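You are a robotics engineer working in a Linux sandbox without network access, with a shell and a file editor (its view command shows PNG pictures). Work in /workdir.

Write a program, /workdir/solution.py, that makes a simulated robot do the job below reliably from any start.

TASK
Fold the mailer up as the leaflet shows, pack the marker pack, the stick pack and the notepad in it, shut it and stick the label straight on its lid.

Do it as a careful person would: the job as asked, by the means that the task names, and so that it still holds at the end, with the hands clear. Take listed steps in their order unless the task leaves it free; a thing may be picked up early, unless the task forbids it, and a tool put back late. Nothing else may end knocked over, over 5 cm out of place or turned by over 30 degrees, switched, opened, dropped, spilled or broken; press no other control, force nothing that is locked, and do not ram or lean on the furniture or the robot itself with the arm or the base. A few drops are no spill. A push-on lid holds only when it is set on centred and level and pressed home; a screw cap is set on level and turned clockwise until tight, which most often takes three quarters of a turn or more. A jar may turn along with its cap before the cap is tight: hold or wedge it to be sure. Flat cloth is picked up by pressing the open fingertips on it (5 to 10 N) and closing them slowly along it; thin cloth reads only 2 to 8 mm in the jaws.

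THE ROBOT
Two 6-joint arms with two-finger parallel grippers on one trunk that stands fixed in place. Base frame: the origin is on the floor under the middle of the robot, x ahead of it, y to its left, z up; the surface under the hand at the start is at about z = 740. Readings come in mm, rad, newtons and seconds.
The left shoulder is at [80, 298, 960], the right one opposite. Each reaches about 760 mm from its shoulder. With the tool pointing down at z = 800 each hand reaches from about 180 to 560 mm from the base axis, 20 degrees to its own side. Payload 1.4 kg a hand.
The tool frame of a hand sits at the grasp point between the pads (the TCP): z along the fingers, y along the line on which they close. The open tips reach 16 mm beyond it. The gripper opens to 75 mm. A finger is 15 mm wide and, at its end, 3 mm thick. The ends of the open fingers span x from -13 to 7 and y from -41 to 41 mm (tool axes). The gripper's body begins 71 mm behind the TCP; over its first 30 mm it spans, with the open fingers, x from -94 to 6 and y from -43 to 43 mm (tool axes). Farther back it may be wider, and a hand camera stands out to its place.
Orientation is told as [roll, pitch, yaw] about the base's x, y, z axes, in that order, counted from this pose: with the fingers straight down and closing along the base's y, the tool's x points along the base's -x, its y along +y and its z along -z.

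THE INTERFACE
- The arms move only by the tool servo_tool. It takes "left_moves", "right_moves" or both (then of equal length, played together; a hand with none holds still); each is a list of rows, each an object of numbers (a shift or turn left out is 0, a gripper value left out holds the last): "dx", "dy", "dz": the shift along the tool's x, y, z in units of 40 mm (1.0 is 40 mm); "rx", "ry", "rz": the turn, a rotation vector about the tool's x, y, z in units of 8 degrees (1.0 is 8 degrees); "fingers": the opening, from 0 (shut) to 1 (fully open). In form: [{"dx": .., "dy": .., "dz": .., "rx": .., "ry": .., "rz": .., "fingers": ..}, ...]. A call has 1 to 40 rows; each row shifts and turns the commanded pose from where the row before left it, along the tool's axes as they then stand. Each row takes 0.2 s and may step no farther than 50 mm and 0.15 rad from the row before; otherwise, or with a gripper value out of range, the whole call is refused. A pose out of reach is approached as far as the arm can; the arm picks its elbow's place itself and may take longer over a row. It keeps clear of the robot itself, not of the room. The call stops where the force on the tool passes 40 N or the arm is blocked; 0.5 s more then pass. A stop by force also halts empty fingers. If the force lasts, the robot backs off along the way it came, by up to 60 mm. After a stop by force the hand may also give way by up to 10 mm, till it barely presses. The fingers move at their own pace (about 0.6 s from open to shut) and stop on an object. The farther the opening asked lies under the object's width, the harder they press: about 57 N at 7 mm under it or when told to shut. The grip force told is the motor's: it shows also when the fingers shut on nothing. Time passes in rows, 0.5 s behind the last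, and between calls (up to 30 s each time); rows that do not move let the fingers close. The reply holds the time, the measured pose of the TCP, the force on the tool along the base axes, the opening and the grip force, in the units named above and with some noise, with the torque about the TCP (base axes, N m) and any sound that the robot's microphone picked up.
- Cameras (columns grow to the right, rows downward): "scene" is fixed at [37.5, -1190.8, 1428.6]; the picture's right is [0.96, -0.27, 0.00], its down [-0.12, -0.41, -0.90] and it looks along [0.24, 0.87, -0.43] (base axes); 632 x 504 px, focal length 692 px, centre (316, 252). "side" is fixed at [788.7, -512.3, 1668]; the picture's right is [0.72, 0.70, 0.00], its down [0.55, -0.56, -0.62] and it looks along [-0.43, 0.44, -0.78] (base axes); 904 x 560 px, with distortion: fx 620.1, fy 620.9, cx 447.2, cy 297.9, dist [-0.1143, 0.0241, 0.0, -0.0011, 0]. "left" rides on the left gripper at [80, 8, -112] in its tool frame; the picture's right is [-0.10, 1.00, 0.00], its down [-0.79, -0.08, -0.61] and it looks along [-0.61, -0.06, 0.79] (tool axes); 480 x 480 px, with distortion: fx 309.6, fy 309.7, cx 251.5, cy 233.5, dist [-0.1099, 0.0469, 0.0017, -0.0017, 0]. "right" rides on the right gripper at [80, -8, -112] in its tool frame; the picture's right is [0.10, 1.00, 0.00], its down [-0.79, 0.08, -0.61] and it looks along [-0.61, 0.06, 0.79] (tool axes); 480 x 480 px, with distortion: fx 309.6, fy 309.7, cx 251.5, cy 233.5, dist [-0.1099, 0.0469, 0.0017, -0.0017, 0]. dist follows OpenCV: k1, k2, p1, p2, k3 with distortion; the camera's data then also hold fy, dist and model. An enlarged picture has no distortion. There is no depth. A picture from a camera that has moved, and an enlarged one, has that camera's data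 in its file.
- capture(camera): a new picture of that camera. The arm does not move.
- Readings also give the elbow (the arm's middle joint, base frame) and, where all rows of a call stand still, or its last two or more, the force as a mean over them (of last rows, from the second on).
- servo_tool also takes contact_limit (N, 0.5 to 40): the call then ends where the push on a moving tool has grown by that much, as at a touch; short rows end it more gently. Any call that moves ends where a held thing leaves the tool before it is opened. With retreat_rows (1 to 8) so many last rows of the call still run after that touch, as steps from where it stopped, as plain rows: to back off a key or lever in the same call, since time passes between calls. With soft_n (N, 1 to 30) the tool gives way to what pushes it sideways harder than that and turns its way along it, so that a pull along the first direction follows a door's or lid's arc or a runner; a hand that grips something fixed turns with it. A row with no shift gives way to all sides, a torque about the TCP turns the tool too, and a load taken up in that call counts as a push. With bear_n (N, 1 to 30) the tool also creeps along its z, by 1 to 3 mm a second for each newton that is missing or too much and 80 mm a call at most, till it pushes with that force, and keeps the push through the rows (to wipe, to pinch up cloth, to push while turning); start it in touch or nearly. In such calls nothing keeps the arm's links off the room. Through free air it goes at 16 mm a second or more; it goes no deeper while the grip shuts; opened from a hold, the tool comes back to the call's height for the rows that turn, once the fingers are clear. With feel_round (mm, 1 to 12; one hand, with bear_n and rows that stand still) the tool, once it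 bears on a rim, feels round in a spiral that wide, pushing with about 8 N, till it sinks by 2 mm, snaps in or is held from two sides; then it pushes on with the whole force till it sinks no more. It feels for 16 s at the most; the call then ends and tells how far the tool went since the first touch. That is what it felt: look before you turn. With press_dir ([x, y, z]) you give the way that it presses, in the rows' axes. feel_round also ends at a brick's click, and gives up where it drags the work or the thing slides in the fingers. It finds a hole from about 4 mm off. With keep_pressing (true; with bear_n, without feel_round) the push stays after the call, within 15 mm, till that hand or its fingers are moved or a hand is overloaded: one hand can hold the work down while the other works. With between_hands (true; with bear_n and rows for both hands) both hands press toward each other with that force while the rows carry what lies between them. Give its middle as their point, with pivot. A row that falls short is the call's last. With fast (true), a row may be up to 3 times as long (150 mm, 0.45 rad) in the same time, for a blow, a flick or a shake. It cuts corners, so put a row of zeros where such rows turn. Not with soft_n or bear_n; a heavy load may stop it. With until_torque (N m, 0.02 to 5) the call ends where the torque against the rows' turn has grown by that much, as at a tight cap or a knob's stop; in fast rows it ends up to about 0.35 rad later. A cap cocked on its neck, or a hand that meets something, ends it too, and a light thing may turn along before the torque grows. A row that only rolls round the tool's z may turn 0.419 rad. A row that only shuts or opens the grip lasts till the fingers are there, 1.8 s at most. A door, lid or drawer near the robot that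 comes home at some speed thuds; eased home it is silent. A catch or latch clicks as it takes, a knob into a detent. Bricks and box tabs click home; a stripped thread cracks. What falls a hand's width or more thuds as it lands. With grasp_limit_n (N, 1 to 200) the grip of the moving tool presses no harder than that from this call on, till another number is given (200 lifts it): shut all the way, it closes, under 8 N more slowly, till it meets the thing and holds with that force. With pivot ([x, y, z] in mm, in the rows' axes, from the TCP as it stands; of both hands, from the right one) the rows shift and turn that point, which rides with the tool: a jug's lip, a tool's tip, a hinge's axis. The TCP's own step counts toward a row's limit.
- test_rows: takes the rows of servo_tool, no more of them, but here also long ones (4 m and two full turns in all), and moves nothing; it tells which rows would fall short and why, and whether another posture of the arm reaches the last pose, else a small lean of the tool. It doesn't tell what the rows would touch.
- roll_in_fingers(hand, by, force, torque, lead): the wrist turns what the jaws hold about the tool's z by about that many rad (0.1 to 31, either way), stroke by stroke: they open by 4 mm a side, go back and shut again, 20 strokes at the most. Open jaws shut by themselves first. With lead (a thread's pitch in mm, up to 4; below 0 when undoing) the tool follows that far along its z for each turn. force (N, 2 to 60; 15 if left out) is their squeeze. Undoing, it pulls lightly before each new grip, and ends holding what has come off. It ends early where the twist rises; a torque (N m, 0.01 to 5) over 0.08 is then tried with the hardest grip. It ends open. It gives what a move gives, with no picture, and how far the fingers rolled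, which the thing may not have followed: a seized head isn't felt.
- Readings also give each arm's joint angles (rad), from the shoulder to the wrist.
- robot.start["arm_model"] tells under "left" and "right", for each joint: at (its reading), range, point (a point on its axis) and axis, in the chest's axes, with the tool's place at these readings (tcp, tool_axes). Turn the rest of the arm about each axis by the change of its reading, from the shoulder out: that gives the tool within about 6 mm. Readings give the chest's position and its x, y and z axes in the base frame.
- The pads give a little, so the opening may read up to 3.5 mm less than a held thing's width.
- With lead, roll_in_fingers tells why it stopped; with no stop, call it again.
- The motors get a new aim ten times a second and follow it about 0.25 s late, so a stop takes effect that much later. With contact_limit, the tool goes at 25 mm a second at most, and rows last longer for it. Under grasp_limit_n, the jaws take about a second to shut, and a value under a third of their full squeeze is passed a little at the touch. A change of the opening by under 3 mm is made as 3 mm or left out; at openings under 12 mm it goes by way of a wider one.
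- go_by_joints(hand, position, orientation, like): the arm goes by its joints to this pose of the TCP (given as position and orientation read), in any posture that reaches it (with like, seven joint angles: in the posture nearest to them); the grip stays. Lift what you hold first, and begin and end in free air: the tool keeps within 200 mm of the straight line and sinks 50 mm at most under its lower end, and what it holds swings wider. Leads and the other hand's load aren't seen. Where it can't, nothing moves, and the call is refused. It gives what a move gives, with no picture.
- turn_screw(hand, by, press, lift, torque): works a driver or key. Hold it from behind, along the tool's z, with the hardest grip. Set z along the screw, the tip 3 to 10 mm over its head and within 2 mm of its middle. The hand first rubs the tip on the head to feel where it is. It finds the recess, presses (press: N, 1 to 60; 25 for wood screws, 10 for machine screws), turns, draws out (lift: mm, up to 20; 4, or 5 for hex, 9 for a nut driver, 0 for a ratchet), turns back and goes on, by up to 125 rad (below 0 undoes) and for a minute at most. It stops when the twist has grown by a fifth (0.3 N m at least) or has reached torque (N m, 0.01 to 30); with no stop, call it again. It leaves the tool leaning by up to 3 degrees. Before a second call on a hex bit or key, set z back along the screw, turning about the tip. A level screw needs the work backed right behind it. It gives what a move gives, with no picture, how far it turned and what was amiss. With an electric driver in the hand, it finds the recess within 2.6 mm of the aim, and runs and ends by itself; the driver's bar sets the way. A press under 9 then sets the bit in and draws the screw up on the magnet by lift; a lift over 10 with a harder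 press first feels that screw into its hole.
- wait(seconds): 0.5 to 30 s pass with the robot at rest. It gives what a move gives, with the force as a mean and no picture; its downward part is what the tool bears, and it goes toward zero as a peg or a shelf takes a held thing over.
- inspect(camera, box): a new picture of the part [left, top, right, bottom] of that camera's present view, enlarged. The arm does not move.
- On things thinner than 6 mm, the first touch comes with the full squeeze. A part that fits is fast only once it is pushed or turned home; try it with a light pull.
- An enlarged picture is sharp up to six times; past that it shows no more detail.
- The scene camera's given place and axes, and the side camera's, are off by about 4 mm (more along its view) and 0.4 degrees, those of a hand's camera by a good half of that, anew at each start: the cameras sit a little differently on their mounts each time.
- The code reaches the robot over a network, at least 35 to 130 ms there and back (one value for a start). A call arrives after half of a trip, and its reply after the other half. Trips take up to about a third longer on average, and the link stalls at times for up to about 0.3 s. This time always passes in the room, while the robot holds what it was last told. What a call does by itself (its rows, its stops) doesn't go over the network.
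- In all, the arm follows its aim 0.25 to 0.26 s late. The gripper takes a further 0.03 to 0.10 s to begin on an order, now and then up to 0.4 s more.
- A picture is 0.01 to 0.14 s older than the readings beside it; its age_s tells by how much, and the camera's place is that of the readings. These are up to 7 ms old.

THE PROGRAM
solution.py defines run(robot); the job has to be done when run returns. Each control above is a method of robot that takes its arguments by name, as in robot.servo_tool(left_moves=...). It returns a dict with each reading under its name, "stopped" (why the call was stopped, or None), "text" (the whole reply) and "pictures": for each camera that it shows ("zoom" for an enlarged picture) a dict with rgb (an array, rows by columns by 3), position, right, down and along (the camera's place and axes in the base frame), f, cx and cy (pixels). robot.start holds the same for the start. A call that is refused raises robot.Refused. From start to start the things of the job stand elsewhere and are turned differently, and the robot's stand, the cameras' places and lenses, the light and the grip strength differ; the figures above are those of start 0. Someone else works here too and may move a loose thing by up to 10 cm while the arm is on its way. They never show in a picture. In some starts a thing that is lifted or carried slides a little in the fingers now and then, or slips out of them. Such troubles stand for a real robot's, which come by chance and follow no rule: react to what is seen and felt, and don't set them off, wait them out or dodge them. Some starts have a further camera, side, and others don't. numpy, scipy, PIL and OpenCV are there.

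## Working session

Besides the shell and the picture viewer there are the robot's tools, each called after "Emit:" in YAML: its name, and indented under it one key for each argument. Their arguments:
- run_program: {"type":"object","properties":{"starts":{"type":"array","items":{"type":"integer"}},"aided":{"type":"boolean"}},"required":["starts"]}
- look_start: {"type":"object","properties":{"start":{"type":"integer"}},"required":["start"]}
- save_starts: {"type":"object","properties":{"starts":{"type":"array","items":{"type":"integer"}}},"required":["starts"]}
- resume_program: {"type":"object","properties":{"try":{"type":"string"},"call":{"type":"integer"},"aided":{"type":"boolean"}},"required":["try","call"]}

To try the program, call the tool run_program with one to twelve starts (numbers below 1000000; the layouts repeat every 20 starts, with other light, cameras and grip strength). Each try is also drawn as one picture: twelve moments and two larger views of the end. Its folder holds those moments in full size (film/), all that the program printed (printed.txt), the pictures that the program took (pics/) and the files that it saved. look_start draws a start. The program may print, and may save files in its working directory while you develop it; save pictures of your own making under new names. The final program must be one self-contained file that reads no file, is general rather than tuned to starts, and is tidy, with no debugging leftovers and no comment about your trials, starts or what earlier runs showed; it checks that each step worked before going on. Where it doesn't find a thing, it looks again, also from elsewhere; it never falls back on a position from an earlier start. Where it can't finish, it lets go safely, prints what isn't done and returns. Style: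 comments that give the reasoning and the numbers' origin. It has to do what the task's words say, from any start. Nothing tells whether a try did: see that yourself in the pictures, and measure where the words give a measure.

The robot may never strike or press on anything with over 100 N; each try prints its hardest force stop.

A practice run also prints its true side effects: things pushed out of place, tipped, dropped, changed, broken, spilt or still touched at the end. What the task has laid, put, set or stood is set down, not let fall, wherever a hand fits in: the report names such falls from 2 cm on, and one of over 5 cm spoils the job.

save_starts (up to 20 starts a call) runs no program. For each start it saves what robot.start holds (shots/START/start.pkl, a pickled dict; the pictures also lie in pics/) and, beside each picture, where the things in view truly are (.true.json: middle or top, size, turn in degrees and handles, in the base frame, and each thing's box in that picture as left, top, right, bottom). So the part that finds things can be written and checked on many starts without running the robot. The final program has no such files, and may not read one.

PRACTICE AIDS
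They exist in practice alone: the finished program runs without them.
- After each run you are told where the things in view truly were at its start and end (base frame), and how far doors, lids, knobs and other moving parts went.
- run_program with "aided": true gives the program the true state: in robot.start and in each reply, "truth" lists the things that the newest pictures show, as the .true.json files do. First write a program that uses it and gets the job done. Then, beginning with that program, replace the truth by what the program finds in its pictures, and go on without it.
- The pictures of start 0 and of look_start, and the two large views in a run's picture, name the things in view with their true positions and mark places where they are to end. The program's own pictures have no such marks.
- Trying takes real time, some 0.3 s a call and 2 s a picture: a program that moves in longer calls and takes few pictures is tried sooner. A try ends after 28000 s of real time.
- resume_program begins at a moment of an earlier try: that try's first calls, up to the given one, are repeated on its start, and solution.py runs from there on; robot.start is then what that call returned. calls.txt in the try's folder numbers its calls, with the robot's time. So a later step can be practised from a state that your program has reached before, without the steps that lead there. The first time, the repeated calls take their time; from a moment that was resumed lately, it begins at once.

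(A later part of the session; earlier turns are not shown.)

```bash
cd /workdir && cat src/f_work.py src/g_pack.py
```

```text
# ------------------------------------------------ what the hands do again and again

class Worker:
    def __init__(self, rig, room, eyes):
        self.rig, self.room, self.eyes = rig, room, eyes
        self.holding = room.holding

    @property
    def box(self):
        return self.room.box

    def look(self, expected=None):
        """Measures the mailer's place anew, and those folds that may have changed."""
        self.eyes.track(expected or {})

    def achieve(self, what, done, attempt, tries=4):
        """Repeats an attempt, which is told how many have failed, till it has worked."""
        for failed in range(tries):
            if done():
                return
            attempt(failed)
        if not done():
            raise Unfinished(f'could not {what}')

    def press(self, aims, force):
        """Brings fingertips that stand over the card down on it with this force. The height is
        known to about 5 mm and an arm gives 1 mm for 2.5 N, so that goes in steps."""
        self.rig.move({side: aim.but(-3 * Z) for side, aim in aims.items()}, step=15)
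        for _ in range(2):
            self.rig.move({side: aim.but(push=-force * Z) for side, aim in aims.items()}, step=15)
            aims = {side: aim.but(np.clip((self.rig.arms[side].force[2] - force) / 2.5, -4, 4) * Z)
                    for side, aim in aims.items()}
        self.holding |= {side: aim.but(push=-force * Z) for side, aim in aims.items()}

    def bear(self, side, aim, force, tries=6):
        """Goes on down from an aim, 2 mm at most a step, till the hand bears with this force."""
        arm = self.rig.arms[side]
        for share in np.minimum(1, -aim.push[2] / force + np.arange(1, tries + 1) / 3):
            aim = aim.but(np.clip((arm.force[2] + aim.push[2]) / 4, -2, 2) * Z, push=-share * force * Z)
            self.rig.go(side, aim, step=6)
        return aim

    def reach(self, side, aim, **options):
        """Takes a hand to where its work begins, and the other one, if idle, out of the way."""
        if self.room.clearance(side, [aim], touching=0) < -12 and self.rig.arms[side].reaches([aim]):
            raise Unfinished(f'the {side} hand has no room')
        if not self.room.travel(side, aim, apart=120, **options):
            raise Unfinished(f'the {side} hand was held up')

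    def fingertip(self, side, tracks, work=(), push=-20 * Z, leans=(20, 38)):
        """Aims for the shut fingers along one of these lists of points, the earlier the better, leaning
        away from the aims `work` of the other hand; and the room that they have."""
        other = self.rig.arms[OTHER[side]].sweep(work)

        def aims(index, lean, way, camera):
            return [Aim(point, turn(vec(sin(way), -cos(way), 0), lean) @ turn(Z, camera) @ DOWN) for point in tracks[index]]

        @functools.cache
        def room(choice):
            return self.room.clearance(side, [aim.but(push=push) for aim in aims(*choice)], [self.box], other)

        def worth(choice):      # 25 mm are room enough; an upright hand presses more steadily
            return min(room(choice), 25) - abs(choice[1]) / 10 - 6 * choice[0]

        ways = [(0, 0), *itertools.product(leans, range(0, 360, 45))]
        choice = max(((index, *way, camera) for index in range(len(tracks)) for way in ways for camera in range(-90, 91, 45)), key=worth)
        for _ in range(2):
            index, lean, way, camera = choice
            choice = max(((index, lean + a, way + b, camera + c) for a in (0, -6, 6) for b in (0, -16, 16) for c in (0, -16, 16)), key=worth)
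        return aims(*choice), room(choice)

    def hold(self, side, spots, work, force=24, brace=0 * Z):
        """Presses the flat card on the table, where the hand has room to push sideways by `brace` too."""
        (aim,), _ = self.fingertip(side, [[self.box.at(*spot, CARD)] for spot in spots], work, brace - force * Z)
        self.reach(side, aim.but(25 * Z))
        self.press({side: aim}, force)

    def let_go(self, *sides):
        aims = {side: self.holding.pop(side).but(push=0 * Z) for side in sides}
        if aims:
            self.rig.move({side: [aim.but(4 * Z), aim.but(30 * Z)] for side, aim in aims.items()}, step=20)

    def pinch(self, side, aim, gap, force=30, by=45):
        """Takes a standing panel between the jaws and tells if it is there: card reads 2 to 3 mm."""
        self.reach(side, aim.but(-by * aim.rot[:, 2], gap=gap))
        self.rig.go(side, aim.but(gap=gap), step=20)
        self.rig.go(side, aim, grasp_limit_n=force)
        self.rig.wait(1)
        self.holding[side] = aim
        return self.rig.arms[side].gap > 1

    def withdraw(self, side, gap=30, by=45):
        """Takes the push off and opens the jaws, so that they take nothing along, and draws them out."""
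        aim = self.rig.arms[side].aim.but(push=0 * Z)
        self.holding.pop(side, None)
        self.rig.go(side, aim, aim.but(gap=gap), grasp_limit_n=200)
        self.rig.go(side, aim.but(-by * aim.rot[:, 2], gap=gap), step=20)

    def stand_clear(self):
        """Lets go of everything, and takes both hands out to their sides."""
        for side in list(self.holding):
            self.withdraw(side, max(26, self.rig.arms[side].aim.gap))
        for side in [*OTHER, 'left']:       # the right one may have stood in the left one's way
            if np.linalg.norm(self.rig.arms[side].here().at - self.room.park(side).at) > 30:
                self.room.travel(side, self.room.park(side), apart=0)


# ------------------------------------------------------------ sliding the mailer


def footprint(box):
    """Points around each panel, as seen from above."""
    return np.vstack([hull + share * (np.roll(hull, 1, 0) - hull) for hull in box.hulls() for share in (0, 0.25, 0.5, 0.75)])


def pose_of(box):
    return vec(box.x, box.y, box.yaw)


class Mover(Worker):
    best_place = vec(385, 15, -90)      # the middle of where both arms reach all the work

    def free_map(self, packs=True):
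        """How far each cell is from clutter, the robot's column and the things."""
        things = [thing for name, thing in self.room.things.items() if packs or name not in PACKS]
        column = np.linalg.norm(MAP[..., :2], axis=-1) - 90
        return np.min([self.room.clutter, column] + [thing.flat_gap(MAP) for thing in things], axis=0)

    def tracks(self, poses):
        """Where the mailer's footprint lies at each of these poses."""
        x, y, _ = self.box.local(footprint(self.box)).T
        c, s = cos(poses[:, 2:]), sin(poses[:, 2:])
        return np.stack([poses[:, :1] + c * x - s * y, poses[:, 1:2] + s * x + c * y], -1)

    def place_for(self, paths, packs=True):
        """The place nearest to the best one where the mailer lies free, its base on the table, and
        the hands have room for paths(box). No fingertip finds a footing where the table ends just
        before the front wall's edge."""
        room, free = self.room, self.free_map(packs)
        poses = self.best_place + np.array(list(itertools.product(range(-25, 46, 10), range(-75, 186, 15), range(-21, 15, 7))))
        cost = np.linalg.norm((poses - self.best_place) * (2, 1, 5), axis=1) + 8 * np.maximum(35 - on_map(free, self.tracks(poses)).min(1), 0)
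        cost += 20 * np.maximum(room.edge + 80 + 100 * abs(cos(poses[:, 2])) - poses[:, 0], 0)
        if self.box.folds['front'] < 30:
            cost += 100 * (abs(poses[:, 0] - 129 - room.edge - 5) < 20)
        things, boxes = room.things, [Mailer(*pose, self.box.folds) for pose in poses[np.argsort(cost)[:150]]]
        room.things = {name: thing for name, thing in things.items() if packs or name not in PACKS}
        best = next((box for box in boxes if self.has_room(paths, box, 12)), boxes[0])
        room.things = things
        return best

    def has_room(self, paths, box, margin):
        return all(self.room.clearance(side, aims, floor=margin) >= margin for side, aims in paths(box).items())

    def route(self, goal, packs=True):
        """Poses from the mailer's present one to the goal: by way of one of many chance places for
        turning, either way round, whichever keeps clear and on the table and is short."""
        chance, free, start = np.random.default_rng(0), self.free_map(packs), pose_of(self.box)
        shares, found = np.linspace(0, 1, 13)[:, None], []
        for spread in [0] + [70] * 400:
            end = vec(goal.x, goal.y, start[2] + wrap(goal.yaw - start[2]))
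            end[2] -= 360 * np.sign(end[2] - start[2]) * (spread > 0 and chance.random() < 0.25)
            first, second = (start + share * (end - start) + chance.normal(0, spread, 3) * (1, 1, 0.2) for share in (1 / 3, 2 / 3))
            poses = np.vstack([a + shares[1:] * (b - a) for a, b in ((start, first), (first, second), (second, end))])
            tracks = self.tracks(np.vstack([start, poses]))
            middle = tracks.mean(1)
            crowding = np.maximum(25 - on_map(free, tracks).min(1), 0) + np.maximum(0, [self.room.edge + 110 - middle[:, 0], middle[:, 0] - 540]).sum(0)
            found.append((np.linalg.norm(np.diff(tracks, axis=0), axis=2).mean(1).sum() + 10 * crowding.max() + 2 * crowding.sum(), poses))
        return min(found, key=lambda own: own[0])[1]

    def grip_for(self, poses, force=10):
        """Paths for a fingertip of each hand, on card that lies flat on the table all the way and
        well apart, so that they steer the mailer's turn."""
        box, room = self.box, self.room
        grid = np.array(list(itertools.product(range(-220, 221, 22), range(-110, 300, 22))), float)
        flat = [PANELS[name][3] for name, (rot, shift) in box.frames().items() if rot[2, 2] > 0.998 and box.local(shift)[2] < 8]
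        around = [grid + step for step in vec((18, 18), (18, -18), (-18, 18), (-18, -18))]
        spots = grid[np.all([np.any([outline_distance(own, outline) == 0 for outline in flat], 0) for own in around], 0)]
        tracks = np.array([[Mailer(*pose).at(*spot, CARD) for pose in poses] for spot in spots])
        tracks = tracks[tracks[..., 0].min(1) > room.edge + 25]
        apart = (tracks[:, None, :, 1] - tracks[None, :, :, 1]).min(2)
        ease = lambda y: -np.maximum(np.linalg.norm(tracks[..., :2] - (60, y), axis=2).max(1) - 400, 0) - abs(tracks[..., 0] - 380).max(1) / 4
        worth = np.minimum(apart, 240) + ease(300)[:, None] + ease(-300)[None]
        boxes = [Mailer(*pose, box.folds) for pose in poses]
        for rank in np.argsort(-worth, axis=None)[:240:4]:
            for pitch, lean, swing in ((12, 0, 0), (0, 0, 60), (0, 18, 0), (25, 22, 0)):
                paths = {side: [Aim(at, turn(X, lean * SIGN[side]) @ turn(Y, -pitch) @ turn(Z, swing * SIGN[side]) @ DOWN, box=own,
                                    push=-force * Z + 0.3 * force * way / max(np.linalg.norm(way), 1))
                                for at, way, own in zip(tracks[index], np.diff(tracks[index], axis=0, prepend=tracks[index, :1]), boxes)]
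                         for side, index in zip(('left', 'right'), np.unravel_index(rank, worth.shape))}
                if all(room.clearance(side, [path[i]], other=self.rig.arms[OTHER[side]].sweep([paths[OTHER[side]][i]])) > 8
                       for i in (0, -1, len(poses) // 2) for side, path in paths.items()):
                    return paths
        return None

    def stroke(self, paths):
        """Slides the mailer under the fingertips. The soft wrists trail, so at the end they are sent
        on by what they read to be short."""
        rig, firsts = self.rig, {side: path[0].but(push=0 * Z) for side, path in paths.items()}
        for side, aim in firsts.items():
            if not self.room.travel(side, aim.but(25 * Z)):
                raise Unfinished(f'the {side} hand was held up')
        self.press(firsts, -paths['left'][0].push[2])
        ends = {side: rig.arms[side].here().at + path[-1].at - path[0].at for side, path in paths.items()}
        going = rig.move({side: [aim.but(self.holding[side].at - path[0].at) for aim in path[1:]] for side, path in paths.items()}, step=20)
        for _ in range(2 * going):
            rig.move({side: rig.arms[side].aim.but(np.clip(end - rig.arms[side].here().at, -15, 15) * (1, 1, 0))
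                      for side, end in ends.items()}, step=10)
        self.holding |= {side: rig.arms[side].here().but(gap=0) for side in paths}
        self.let_go(*paths)

    def lies_at(self, goal):
        return np.hypot(goal.x - self.box.x, goal.y - self.box.y) < 10 and abs(wrap(goal.yaw - self.box.yaw)) < 3

    def slide_to(self, goal):
        """The fingertips slip as well, so the mailer follows them only part of the way."""
        share, weights = 0.75, vec(1, 1, 3)     # a degree counts as 3 mm
        for _ in range(12):
            if self.lies_at(goal):
                return
            start = pose_of(self.box)
            changes = np.vstack([0 * start, self.route(goal) - start])
            length = np.linalg.norm(np.diff(changes, axis=0) * weights, axis=1).cumsum()
            for most in (150, 90, 50):
                part = changes[np.linspace(0, min(np.searchsorted(length, most) + 1, len(length)), 7).round().astype(int)]
                paths = self.grip_for(start + part / share)
                if paths:
                    self.stroke(paths)
                    break
            else:
                return
            self.room.box = self.box.moved(dict(zip(POSE, part[-1])))
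            self.look()
            meant, gone = part[-1] * weights, (pose_of(self.box) - start) * weights
            gone[2] = wrap(gone[2] / 3) * 3
            share = np.clip(share * (1 + gone @ meant / (meant @ meant)) / 2, 0.5, 1)

    def make_room(self, paths):
        """Slides the mailer to a better place if the hands lack reach or room for paths(box)."""
        if not self.has_room(paths, self.box, 2):
            self.slide_to(self.place_for(paths))


# ------------------------------------------------------------------ the packs

# Each pack's place in the tray: y of its middle, height of its foot, and the tool's lean away from
# the lid. The notepad lies on the other two and ends 20 mm under the lid.
STOWAGE = {'marker pack': (32, 3, 19), 'stick pack': (-21, 3, 3), 'notepad': (2, 24, 13)}
GRIP_DEPTH = 12        # of the fingertips under a pack's top


class Packer(Mover):
    def grips(self, side, thing):
        """Aims that take a pack across its width, as far as the hand has room for them."""
        grips = [Aim(thing.at(0, 0, thing.size[2] - GRIP_DEPTH), thing.axes @ turn(Z, yaw) @ turn(Y, pitch) @ DOWN, self.opening(thing))
                 for pitch in (0, 20, -20, 35, -35) for yaw in (0, 180)]
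        return [grip for grip in grips if self.room.clearance(side, [grip, grip.but(70 * Z)], [self.box]) > 5]

    def opening(self, thing):
        """As wide as the neighbours let the jaws open around a pack."""
        beside = [thing.at(x, y * way, 0) for x in (-15, 15) for y in (30, 38, 46) for way in (-1, 1)]
        crowded = any(own is not thing and own.flat_gap(np.array(beside)).min() < 4 for own in self.room.things.values())
        return thing.size[1] + 18 if crowded else 75

    def best_carry(self, side, name, places):
        """The grip and the place to let go with the most room, or None where no grip has any.
        places(thing, grip) gives the choices for the latter."""
        room = self.room
        thing = room.things.pop(name)
        plans = [[grip, place, place.but(90 * Z)] for grip in self.grips(side, thing) for place in places(thing, grip)]
        plan, gap = room.best(side, plans, [self.box], enough=20) if plans else (None, -np.inf)
        room.things[name] = thing
        return plan[:2] if gap > -15 else None

    def nudge(self, side, name):
        """Slides a pack that the jaws cannot get at toward easy reach, with the fingertips on its top."""
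        room = self.room
        thing = room.things.pop(name)
        free = np.min([self.free_map(), ndimage.distance_transform_edt(~self.covered(pose_of(self.box)[None])) * CELL, room.green], axis=0)
        top, inward = thing.at(0, 0, thing.size[2]), unit(vec(400 - thing.x, -330 * SIGN[side] - thing.y, 0))
        slid = lambda way, far: thing.moved(dict(x=far * way[0], y=far * way[1]))
        way = max((turn(Z, angle) @ inward for angle in range(0, 360, 15)),
                  key=lambda way: min(20, *[on_map(free, slid(way, far).hulls()[0]).min() for far in (25, 50, 75, 90)])
                  + 4 * min(len(self.grips(side, slid(way, 70))), 3) + 8 * way @ inward)
        (start, end), _ = self.fingertip(side, [[top, top + 90 * way]], push=-5 * Z, leans=(20, 38, 52))
        room.things[name] = thing
        self.reach(side, start.but(30 * Z))
        floor = self.rig.touch(side, start.but(12 * Z), 24)
        if floor:
            self.rig.go(side, floor.but(push=-5 * Z), end.but(floor.at - start.at, push=-5 * Z + 2 * way), step=15)
            room.things[name] = slid(way, 80)
        self.rig.go(side, self.rig.arms[side].here().but(40 * Z, gap=0), step=15)

    def covered(self, poses):
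        """The cells that the mailer covers at any of these poses."""
        mask = np.zeros(MAP.shape[:2], np.uint8)
        for pose in poses:
            for hull in Mailer(*pose, self.box.folds).hulls():
                cv2.fillConvexPoly(mask, cv2.convexHull(np.int32((hull[:, 1::-1] - MAP[0, 0, 1::-1]) / CELL + 0.5)), 1)
        return mask > 0

    def over_pack(self, side, name, places):
        """Brings the hand over a pack, till that is seen to lie where the hand is about to go. Gives the
        grip and the place."""
        for _ in range(7):
            thing, plan = self.room.things[name], self.best_carry(side, name, places)
            if not plan:
                self.nudge(side, name)
                self.eyes.find_pack(name, side)
                continue
            self.reach(side, plan[0].but(70 * Z))
            seen = self.eyes.find_pack(name, side, from_here=True)
            if np.linalg.norm(seen.at(0, 0) - thing.at(0, 0)) < 25 and abs(wrap(2 * (seen.yaw - thing.yaw))) < 30:
                plan = self.best_carry(side, name, places)
                if plan:
                    return plan
        raise Unfinished(f'could not get at the {name}')

    def carry(self, name, places):
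        """Takes a pack and sets it down at one of the places. Tells whether it got there."""
        rig, room = self.rig, self.room
        side = 'left' if room.things[name].y > -60 else 'right'
        arm, (grip, place) = rig.arms[side], self.over_pack(side, name, places)
        self.reach(side, grip.but(35 * Z))
        thing = room.things.pop(name)
        _, width, height = thing.size
        # Far from the blank the hand's height is known to 10 mm only, so the tips feel for the table.
        floor = rig.touch(side, grip.but(4 * Z), 24)
        taken = (floor or grip.but(-12 * Z)).but((height - GRIP_DEPTH - 2) * Z)
        rig.go(side, taken, step=10)
        rig.go(side, taken.but(gap=-10), grasp_limit_n=12)       # light cartons: no harder than this
        rig.wait(1)
        still_held = lambda: abs(arm.gap - width) < 6
        lattice = [thing.at(x, y, height / 2) for x in np.linspace(-1, 1, 7) * (thing.size[0] / 2 - 8) for y in (10 - width / 2, width / 2 - 10)]
        arm.load = np.c_[(lattice - grip.tcp) @ grip.rot, np.full(14, 14)]
        shut = lambda aim, rise=0: aim.but(rise * Z, gap=-10)
        held = (still_held() and rig.go(side, shut(taken, 35), step=15, carrying=True) and still_held()
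                and room.travel(side, shut(place, 90 if place.box else 35), carrying=True, step=25) and still_held())
        if held:
            rig.go(side, shut(place, 16), step=15, carrying=True)
            rig.touch(side, shut(place, 10), 20, 5)
        arm.load, room.things[name], aim = arm.load[:0], thing, arm.aim.but(gap=min(75, max(arm.gap, width) + 7))
        rig.go(side, aim, grasp_limit_n=200)
        rig.go(side, aim.but(-80 * aim.rot[:, 2]), step=20)
        return held

    def set_aside(self, name, poses, last):
        """Sets a pack down on free table, away from the mailer's way and farther from its last pose."""
        room = self.room
        near = lambda poses: ndimage.distance_transform_edt(~self.covered(poses)) * CELL
        apart = np.minimum(near(poses) - 15, near(last[None]) - 55)

        def in_the_way():
            thing = room.things[name]
            return apart[thing.flat_gap(MAP) < CELL].min() < 0

        def attempt(failed):
            thing = room.things.pop(name)
            free = np.min([apart - 12, self.free_map() - 30, room.green - 10], axis=0)
            room.things[name] = thing
            spots = [Block(x, y, yaw, thing.size) for x in range(230, 600, 20) for y in range(150, 620, 20) for yaw in range(0, 180, 30)]
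            rim_of = lambda own: own.at(0, 0) + np.c_[np.vstack([own.outline * (share, 1) for share in (1, 0.33)]), np.zeros(8)] @ own.axes.T
            cost = lambda own: (10 * max(0, -on_map(free, rim_of(own)).min()) + np.hypot(own.x - 380, own.y - 400) / 2
                                + np.hypot(own.x - thing.x, own.y - thing.y) / 4 + abs(wrap(2 * (own.yaw - thing.yaw))) / 6)
            spot = min(spots, key=cost)
            if self.carry(name, lambda thing, grip: [Aim(spot.at(*thing.local(grip.at)), spot.axes @ turn(Z, yaw) @ thing.axes.T @ grip.rot, grip.gap)
                                                     for yaw in (0, 180)]):
                room.things[name] = spot
            self.eyes.find_pack(name, 'left')

        for failed in range(3):
            if in_the_way():
                attempt(failed)

    def lay_out(self):
        """Brings the blank to where it is folded, its lid pointing away from the robot."""
        goal = self.place_for(tray_paths, packs=False)
        poses = np.vstack([pose_of(self.box), self.route(goal, packs=False)])
        for name in sorted(PACKS, key=lambda name: self.room.things[name].x):
            self.set_aside(name, poses[np.linalg.norm((poses - poses[0]) * (1, 1, 3), axis=1) > 10], poses[-1])
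        self.look()
        self.slide_to(goal)

    def pack(self, name):
        y, z, lean = STOWAGE[name]

        def places(thing, grip):
            box, (length, width, height) = self.box, thing.size
            return [Aim(box.at(0, y, z + height - GRIP_DEPTH + abs(sin(lean)) * width / 2), box.axes @ turn(X, lean) @ turn(Z, yaw) @ thing.axes.T @ grip.rot,
                        width + 7, box=box) for yaw in (0, 180)]

        def attempt(failed):
            carried = self.carry(name, places)
            self.look()
            if self.eyes.in_tray(name, z):
                del self.room.things[name]
            elif not self.eyes.seek_pack(name, 'left'):
                if not carried:
                    raise Unfinished(f'the {name} is out of sight')
                del self.room.things[name]      # it was let go in the tray and lies nowhere else

        self.achieve(f'pack the {name}', lambda: name not in self.room.things, attempt)
```

```bash
cd /workdir && cat src/h_tray.py src/i_lid.py
```

```text
# ----------------------------------------------------------- folding the tray

FRONT_EARS, BACK_EARS = ([named(part, sign) for sign in HAND] for part in ('front ear', 'back ear'))


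class Folder(Mover):
    def peel(self, side, path, crease, against=0.0, seconds=3):
        """Lifts an edge by the friction of a pad that pushes against it, its tip on the table; the
        hand that holds the blank pushes back. Where the edge overhangs, the tip goes lower."""
        rig, holder = self.rig, OTHER[side]
        self.reach(side, path[0].but(20 * Z))
        floor = rig.touch(side, path[0].but(5 * Z), force=7) or path[0].but(-6 * Z)
        path = [aim.but(floor.at - path[0].at) for aim in path]
        held = self.holding[holder]
        braced = lambda aim: held.but(push=held.push + against * crease.out * (aim.push @ crease.out) / (path[2].push @ crease.out))
        rig.go(side, path[1], step=8)
        rig.move({side: path[2], holder: braced(path[2])}, step=10)
        rig.move({side: path[3:], holder: [braced(aim) for aim in path[3:]]}, step=10)
        rig.wait(seconds)
        clear = path[-1].but(12 * crease.out, push=0 * Z)
        rig.move({side: [clear, clear.but(at=path[0].at + 12 * crease.out + max(12, 0.6 * (clear.at[2] - TABLE)) * Z)], holder: held}, step=20)

    def front_wall(self):
        """The wall springs back by 60 degrees, so it is pressed over to 150."""
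        rig = self.rig
        peeling = lambda box, push=15: peel_path(Crease(box, 'front', -20), 64, push, -1, gap=36)
        folding = lambda box, start=12: fold_path(Crease(box, 'front', -80), 64, start, 130, -1, 45)

        def attempt(failed):
            self.make_room(lambda box: {'left': peeling(box) + folding(box)})
            self.hold('right', [(25, 25)], peeling(self.box, 15 + 1.5 * failed) + folding(self.box), 30, (10 + failed) * -self.box.axes[:, 1])
            if self.box.folds['front'] < 6:
                self.peel('left', peeling(self.box, 15 + 1.5 * failed), Crease(self.box, 'front', -20), 10 + failed)
                self.look({'front': 12})
            if self.box.folds['front'] >= 6:
                crease, path, held = Crease(self.box, 'front', -80), folding(self.box, self.box.folds['front']), self.holding['right']
                self.reach('left', path[0].but(8 * Z))
                rig.move({'left': path, 'right': [held, held.but(push=held.push + 5 * crease.out)]}, step=15)
                for angle, force in ((138, 8), (145, 15), (150, 22)):
                    rig.go('left', path[-1].but(at=crease.at(angle, 54) + 2 * Z, push=force * leaning(-crease.out, 25)), step=10)
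                rig.wait(SETTING)
                back = [aim.but(push=0 * Z) for aim in folding(self.box)[:-7:-1]]
                rig.move({'left': back + [back[-1].but(50 * Z)], 'right': held}, step=20)
                self.room.box = self.box.but({'front': 88} | dict.fromkeys(FRONT_EARS, -8))
            self.let_go('right')
            self.look({name: self.box.folds[name] for name in ['front', *FRONT_EARS]})

        self.achieve('raise the front wall', lambda: self.box.folds['front'] > 80, attempt)

    def front_ear(self, sign):
        rig, side, name = self.rig, HAND[sign], named('front ear', sign)
        twisting = lambda box, angles: twist_path(Crease(box, name, -108), 40, angles, 0, sign)

        def attempt(failed):
            self.make_room(lambda box: {side: twisting(box, (20, 150))})
            start = self.box.folds[name]
            path = [aim for aim in twisting(self.box, range(int(max(start, 0)), 161, 10)) if rig.arms[side].reaches([aim])]
            self.hold(OTHER[side], [(-60 * sign, 30), (-140 * sign, 0)], path, 18)
            if self.pinch(side, path[0].but(at=twisting(self.box, [start])[0].at), 70 if start < 50 else 40, 25):
                rig.go(side, *path, step=20)
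                rig.wait(SETTING)
                rig.go(side, *twisting(self.box, range(150, 89, -10)), step=20)
            self.withdraw(side)
            self.let_go(OTHER[side])
            self.look({name: 88, 'front': self.box.folds['front']})

        self.achieve('turn a front ear in', lambda: self.box.folds[name] > 72, attempt)

    def back_ear(self, sign):
        rig, side, name = self.rig, HAND[sign], named('back ear', sign)
        peeling = lambda box, push=6: peel_path(Crease(box, name, 90), 60, push, -sign)

        def attempt(failed):
            self.make_room(lambda box: {side: peeling(box) + back_ear_path(box, sign)})
            self.hold(OTHER[side], [(-50 * sign, 45), (-140 * sign, 30)], peeling(self.box) + back_ear_path(self.box, sign))
            if self.box.folds[name] < 6:
                self.peel(side, peeling(self.box, 6 + 1.5 * failed), Crease(self.box, name, 90), 2 * failed)
                self.look({name: 12})
            if self.box.folds[name] >= 6:
                path, back = back_ear_path(self.box, sign, self.box.folds[name]), back_ear_path(self.box, sign)[:-7:-1]
                self.reach(side, path[0].but(8 * Z))
                rig.go(side, *path, step=15)
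                rig.wait(SETTING)
                rig.go(side, *[aim.but(push=0 * Z) for aim in back + [back[-1].but(40 * Z)]], step=20)
                self.room.box = self.box.but({name: 90})
            self.let_go(OTHER[side])
            self.look({name: self.box.folds[name]})

        self.achieve('turn a back ear in', lambda: self.box.folds[name] > 75, attempt)

    def side_flap(self, sign):
        """Breaks a side flap's creases, so that it stays off the table for the finger that rolls it."""
        rig, side, names = self.rig, HAND[sign], [named(part, sign) for part in ('outer', 'top', 'inner')]
        peeling = lambda box, push=9: peel_path(Crease(box, names[1], 0), 70, push, -sign, 50)
        lifted = lambda: self.box.hulls()[list(PANELS).index(names[2])][:, 2].max() - TABLE

        def attempt(failed):
            self.make_room(lambda box: {side: peeling(box) + lift_path(box, sign)})
            self.hold(OTHER[side], [(-30 * sign, 0)], peeling(self.box) + lift_path(self.box, sign))
            if lifted() < 12:
                self.peel(side, peeling(self.box, 9 + 1.5 * failed), Crease(self.box, names[1], 0), 4 + failed, 6)
                self.look(dict(zip(names, (0, 8, 18))))
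            if lifted() >= 12:
                path = lift_path(self.box, sign)
                self.reach(side, path[0].but(15 * Z))
                floor = rig.touch(side, path[0].but(3 * Z)) or path[0]
                rig.go(side, *[aim.but((floor.at[2] - TABLE) * Z) for aim in path], step=14)
                rig.wait(SETTING)
                rig.go(side, path[-1].but(60 * sign * self.box.axes[:, 0] + 50 * Z, push=0 * Z), step=20)
                self.room.box = self.box.but(dict(zip(names, (21, 5, 39))))
            self.let_go(OTHER[side])
            self.look({name: self.box.folds[name] for name in names})

        self.achieve('lift a side flap', lambda: lifted() > 55, attempt)

    def back_wall(self, side):
        """The hands raise the back wall by its ears, hand over hand; it lags 7 degrees behind each stroke
        but the last. Gives the hand that keeps it up."""
        for _ in range(8):
            start = self.box.folds['back']
            last = 42 if start < 15 else 37
            ends = [min(88, start + last - first) for first in range(10 if start < 15 else 0, 25, 3)]
            path, end = max(((raise_path(self.box, SIGN[side], start, end, last), end) for end in ends),
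                            key=lambda own: self.rig.arms[side].reaches(own[0]))
            if self.pinch(side, path[0], 36):
                if OTHER[side] in self.holding:
                    self.withdraw(OTHER[side], 36)
                    self.room.make_way(side, path, 40)
                self.rig.go(side, *path[1:], step=12, degrees=5)
                self.holding[side] = path[-1] if end < 88 else self.bear(side, path[-1], 20, 3)
                self.room.box = self.box.but({'back': end - 7 if end < 88 else 87})
            else:
                self.withdraw(side, 36)
            self.look({name: self.box.folds[name] for name in ('back', *BACK_EARS)})
            if side in self.holding:
                if end == 88 and self.box.folds['back'] > 81:
                    return side
                side = OTHER[side]
        raise Unfinished('could not raise the back wall')

    def lead(self, side, goal):
        """The hand that holds an ear takes the mailer to the goal."""
        held = self.holding[side].but(push=-3 * Z)
        aim = held.but(at=goal.at(*self.box.local(held.at)), rot=goal.axes @ self.box.axes.T @ held.rot)
        self.room.make_way(side, [held, aim], 120)
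        self.rig.go(side, held, aim, step=12, degrees=3)
        self.room.box, self.holding[side] = goal, self.bear(side, aim, 20, 3)
        self.look({'back': self.box.folds['back']})

    def roll(self, sign):
        """A roll reads 8 to 12 mm in the jaws, an ear alone 3."""
        rig, side, path, clicks = self.rig, HAND[sign], roll_path(self.box, sign), self.rig.clicks
        self.reach(side, path[0].but(15 * Z))
        rig.go(side, *path[:5], step=15, grasp_limit_n=200)
        rig.wait(2)
        rig.go(side, *path[5:8], step=12)
        rig.go(side, *path[8:11], step=10, degrees=5)
        rig.go(side, *path[11:], step=8)
        aim = path[-1].seen_from(0).but(gap=-10, lever=-87 * path[-1].rot[:, 2])
        rig.go(side, aim, grasp_limit_n=40)
        rig.wait(1)
        if rig.arms[side].gap > 4.5:
            self.seat(sign, aim, clicks + 2 - self.room.tabs[sign])
        rig.go(side, aim.but(gap=17), aim.but(gap=36), aim.but(70 * Z, gap=36), grasp_limit_n=200)
        self.room.tabs[sign] += rig.clicks - clicks

    def seat(self, sign, aim, clicks):
        """The jaws keep the tabs over their slots, but so lightly that the inner wall can glide
        down when the gripper's body presses on the roll. Rocking helps it over the friction."""
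        rig, side, (across, ahead, _) = self.rig, HAND[sign], self.box.axes.T
        for force, grip in ((30, 10), (34, 10), (34, 20), (34, 6)):
            rig.go(side, aim, grasp_limit_n=grip)
            rig.wait(1)
            pressed = self.bear(side, aim, force)
            if rig.clicks < clicks:
                rig.go(side, *[pressed.but(-8 * way * sign * across, rot=turn(ahead, -4 * way * sign) @ aim.rot)
                               for way in (1, -1, 1, 0)], step=8, degrees=3)
            if rig.clicks >= clicks:
                break
        rig.go(side, pressed.but(gap=17), grasp_limit_n=200)
        self.bear(side, pressed.but(gap=17), 35, 3)

    def side_wall(self, sign):
        """The pictures do not show the tabs; their two clicks tell that the wall is locked."""
        names, locked = [named(part, sign) for part in ('outer', 'top', 'inner')], lambda: self.room.tabs[sign] > 1

        def attempt(failed):
            if HAND[-sign] not in self.holding:
                self.make_room(lambda box: {HAND[sign]: roll_path(box, sign)[:5]})
                self.hold(HAND[-sign], [(-20 * sign, 0)], roll_path(self.box, sign), 18)
            self.roll(sign)
            if not locked():
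                self.look(dict(zip(names, (45, 20, 65))))

        self.achieve('roll a side wall in', locked, attempt, 3)
        self.room.box = self.box.but(dict.fromkeys(names, 90))

    def walls(self):
        """The back wall is held up till the first side wall has locked it."""
        def paths(sign, start, end, last):
            return lambda box: {HAND[sign]: raise_path(box, sign, start, end, last)[::5], HAND[-sign]: roll_path(box, -sign)[:5]}

        if max(self.room.tabs.values()) < 2:
            sign = next((sign for sign in (1, -1) if self.has_room(paths(sign, 0, 32, 42), self.box, 2)), 1 if self.box.y < 40 else -1)
            self.make_room(paths(sign, 0, 32, 42))
            holder = self.back_wall(HAND[sign])
            rolling = paths(SIGN[holder], 88, 88, 37)
            if not self.has_room(rolling, self.box, 2):
                self.lead(holder, self.place_for(rolling))
            self.side_wall(-SIGN[holder])
            self.withdraw(holder, 24, 70)
            self.look({'back': 89, 'front': 89})
        self.side_wall(min(HAND, key=self.room.tabs.get))
        self.let_go(*list(self.holding))
        self.room.box = self.box.but(dict.fromkeys(['front', 'back', *FRONT_EARS, *BACK_EARS], 90))
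        self.look({'lid': 0})


# ------------------------------------------------------------ shutting the lid

def wall_grips(box, side):
    """A hand reaches in over its own side and pinches the front wall."""
    across, ahead, _ = box.axes.T
    return [Aim(box.at(SIGN[side] * x, -64.5, 47), tool_axes(finger * ahead, leaning(-SIGN[side] * across, pitch)), 26, box=box.without('front'))
            for x, pitch in ((62, 35), (46, 48), (40, 15)) for finger in (1, -1)]


class Closer(Mover):
    best_place = vec(410, 15, -90)

    def slide_to(self, goal):
        """The full tray is led by its front wall, borne up a little so that it slides easily."""
        for _ in range(4):
            if self.lies_at(goal):
                return
            boxes = [Mailer(*pose, self.box.folds) for pose in np.vstack([pose_of(self.box), self.route(goal)])[::6]]
            ways = {side: self.room.best(side, list(zip(*[wall_grips(box, side) for box in boxes])), enough=8) for side in OTHER}
            side = max(ways, key=lambda side: ways[side][1])
            path = [aim.but(gap=-10) for aim in ways[side][0]]
            if self.pinch(side, path[0], 26, 40):
                self.rig.go(side, *[aim.but(3 * Z) for aim in path], path[-1], step=12, degrees=3)
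                self.room.box = boxes[-1]
            self.withdraw(side, 26)
            self.look()

    def clamp(self, worker, plans, box):
        """The idle hand presses the tray on the table by its front wall, where that leaves the most room
        for one of the worker's plans. Tells whether it holds."""
        side, found = OTHER[worker], []
        for plan in plans:
            own = self.room.clearance(worker, plan, [box])
            (hold,), room = self.room.best(side, [[grip] for grip in wall_grips(self.box, side)], other=self.rig.arms[worker].sweep(plan), enough=7)
            found.append((min(own, room, 7), hold.but(gap=-10)))
        aim = max(found, key=lambda pair: pair[0])[1]
        if self.pinch(side, aim, 26, 40):
            self.holding[side] = self.bear(side, aim, 12, 3)
        else:
            self.withdraw(side, 26)
        self.look({'lid': self.box.folds['lid']})
        return side in self.holding

    def beside_holder(self, side, plans, box, count=None):
        """The plan whose first aims have the most room."""
        other = self.rig.arms[OTHER[side]].sweep([self.holding[OTHER[side]]])
        return max(plans, key=lambda plan: (self.rig.arms[side].reaches(plan), min(self.room.clearance(side, plan[:count], [box], other), 15)))

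    def wing(self, sign):
        rig, side, name = self.rig, HAND[sign], named('wing', sign)
        paths = lambda box: wing_twist(box, sign) + wing_squeeze(box, sign)[:-1]

        def attempt(failed):
            self.make_room(lambda box: {side: paths(box)})
            if not self.clamp(side, [paths(self.box)], self.box.without(name)):
                return
            if self.box.folds[name] < 40:
                path = wing_twist(self.box, sign)
                if self.pinch(side, path[0], 36, 30):
                    rig.go(side, *path[1:], step=20)
                    rig.wait(4)
                    rig.go(side, *path[-2:-5:-1], step=20)
                self.withdraw(side)
                self.look({name: 58, 'lid': self.box.folds['lid']})
            if self.box.folds[name] >= 40:
                path = wing_squeeze(self.box, sign, max(15 - 3 * failed, 10))
                self.reach(side, path[0])
                for aim in path[1:]:
                    rig.go(side, aim, step=12)
                rig.wait(SETTING)
                rig.go(side, *[aim.but(push=0 * Z) for aim in path[-2:-5:-1] + [path[-4].but(-70 * path[0].rot[:, 2])]], step=20)
                self.room.box = self.box.but({name: 92})
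            self.withdraw(OTHER[side], 26)
            self.look({own: self.box.folds[own] for own in (name, 'lid')})

        self.achieve('fold a wing of the lid in', lambda: self.box.folds[name] > 81, attempt)


class Shutter(Closer):
    """Works farther out and turned toward the right shoulder, as that hand has to lie nearly level
    between the mailer and the chest."""

    best_place = vec(435, 20, -76)
    side = 'right'

    def fold_flap(self):
        rig, side = self.rig, self.side
        path = self.beside_holder(side, flap_paths(self.box), self.box)
        if self.pinch(side, path[1], 46, 40):
            rig.go(side, *path[2:7], step=12, degrees=5)
            rig.wait(2)
            rig.go(side, *path[7:10], step=12)
            rig.wait(4)
            rig.go(side, path[10], step=12)
        self.withdraw(side, 46, 45)
        self.look({'flap': 65, 'lid': 2})

    def shut(self):
        rig, side = self.rig, self.side
        path = self.beside_holder(side, shut_paths(self.box), self.box.without('flap', 'lid'), 4)
        self.reach(side, path[0])
        for aim in path[1:4]:
            rig.go(side, aim, step=12)
        self.withdraw(OTHER[side], 26, 70)
        for aim in path[4:-1]:
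            rig.go(side, aim, step=12)
        rig.go(side, path[-1], step=8)
        self.bear(side, path[-1], 15, 4)
        rig.wait(SETTING)
        rig.go(side, path[-1].but(10 * Z, push=0 * Z), path[-1].but(90 * Z, push=0 * Z), step=15)
        self.room.box = self.box.but({'flap': 90})
        self.look({'lid': 90})

    def tuck_in(self, later):
        """later(box) gives aims that must have room at the shut mailer."""
        def attempt(failed):
            if self.clamp(self.side, flap_paths(self.box), self.box):
                if self.box.folds['flap'] < 45:
                    self.fold_flap()
                if self.box.folds['flap'] >= 45:
                    self.shut()
                else:
                    self.withdraw(OTHER[self.side], 26)

        self.make_room(lambda box: {self.side: flap_paths(box)[0] + shut_paths(box)[0] + later(box)})
        self.achieve('shut the lid', lambda: self.box.folds['lid'] > 85, attempt, 1)
        self.room.box = self.box.but(dict.fromkeys(list(PANELS)[1:], 90))
```

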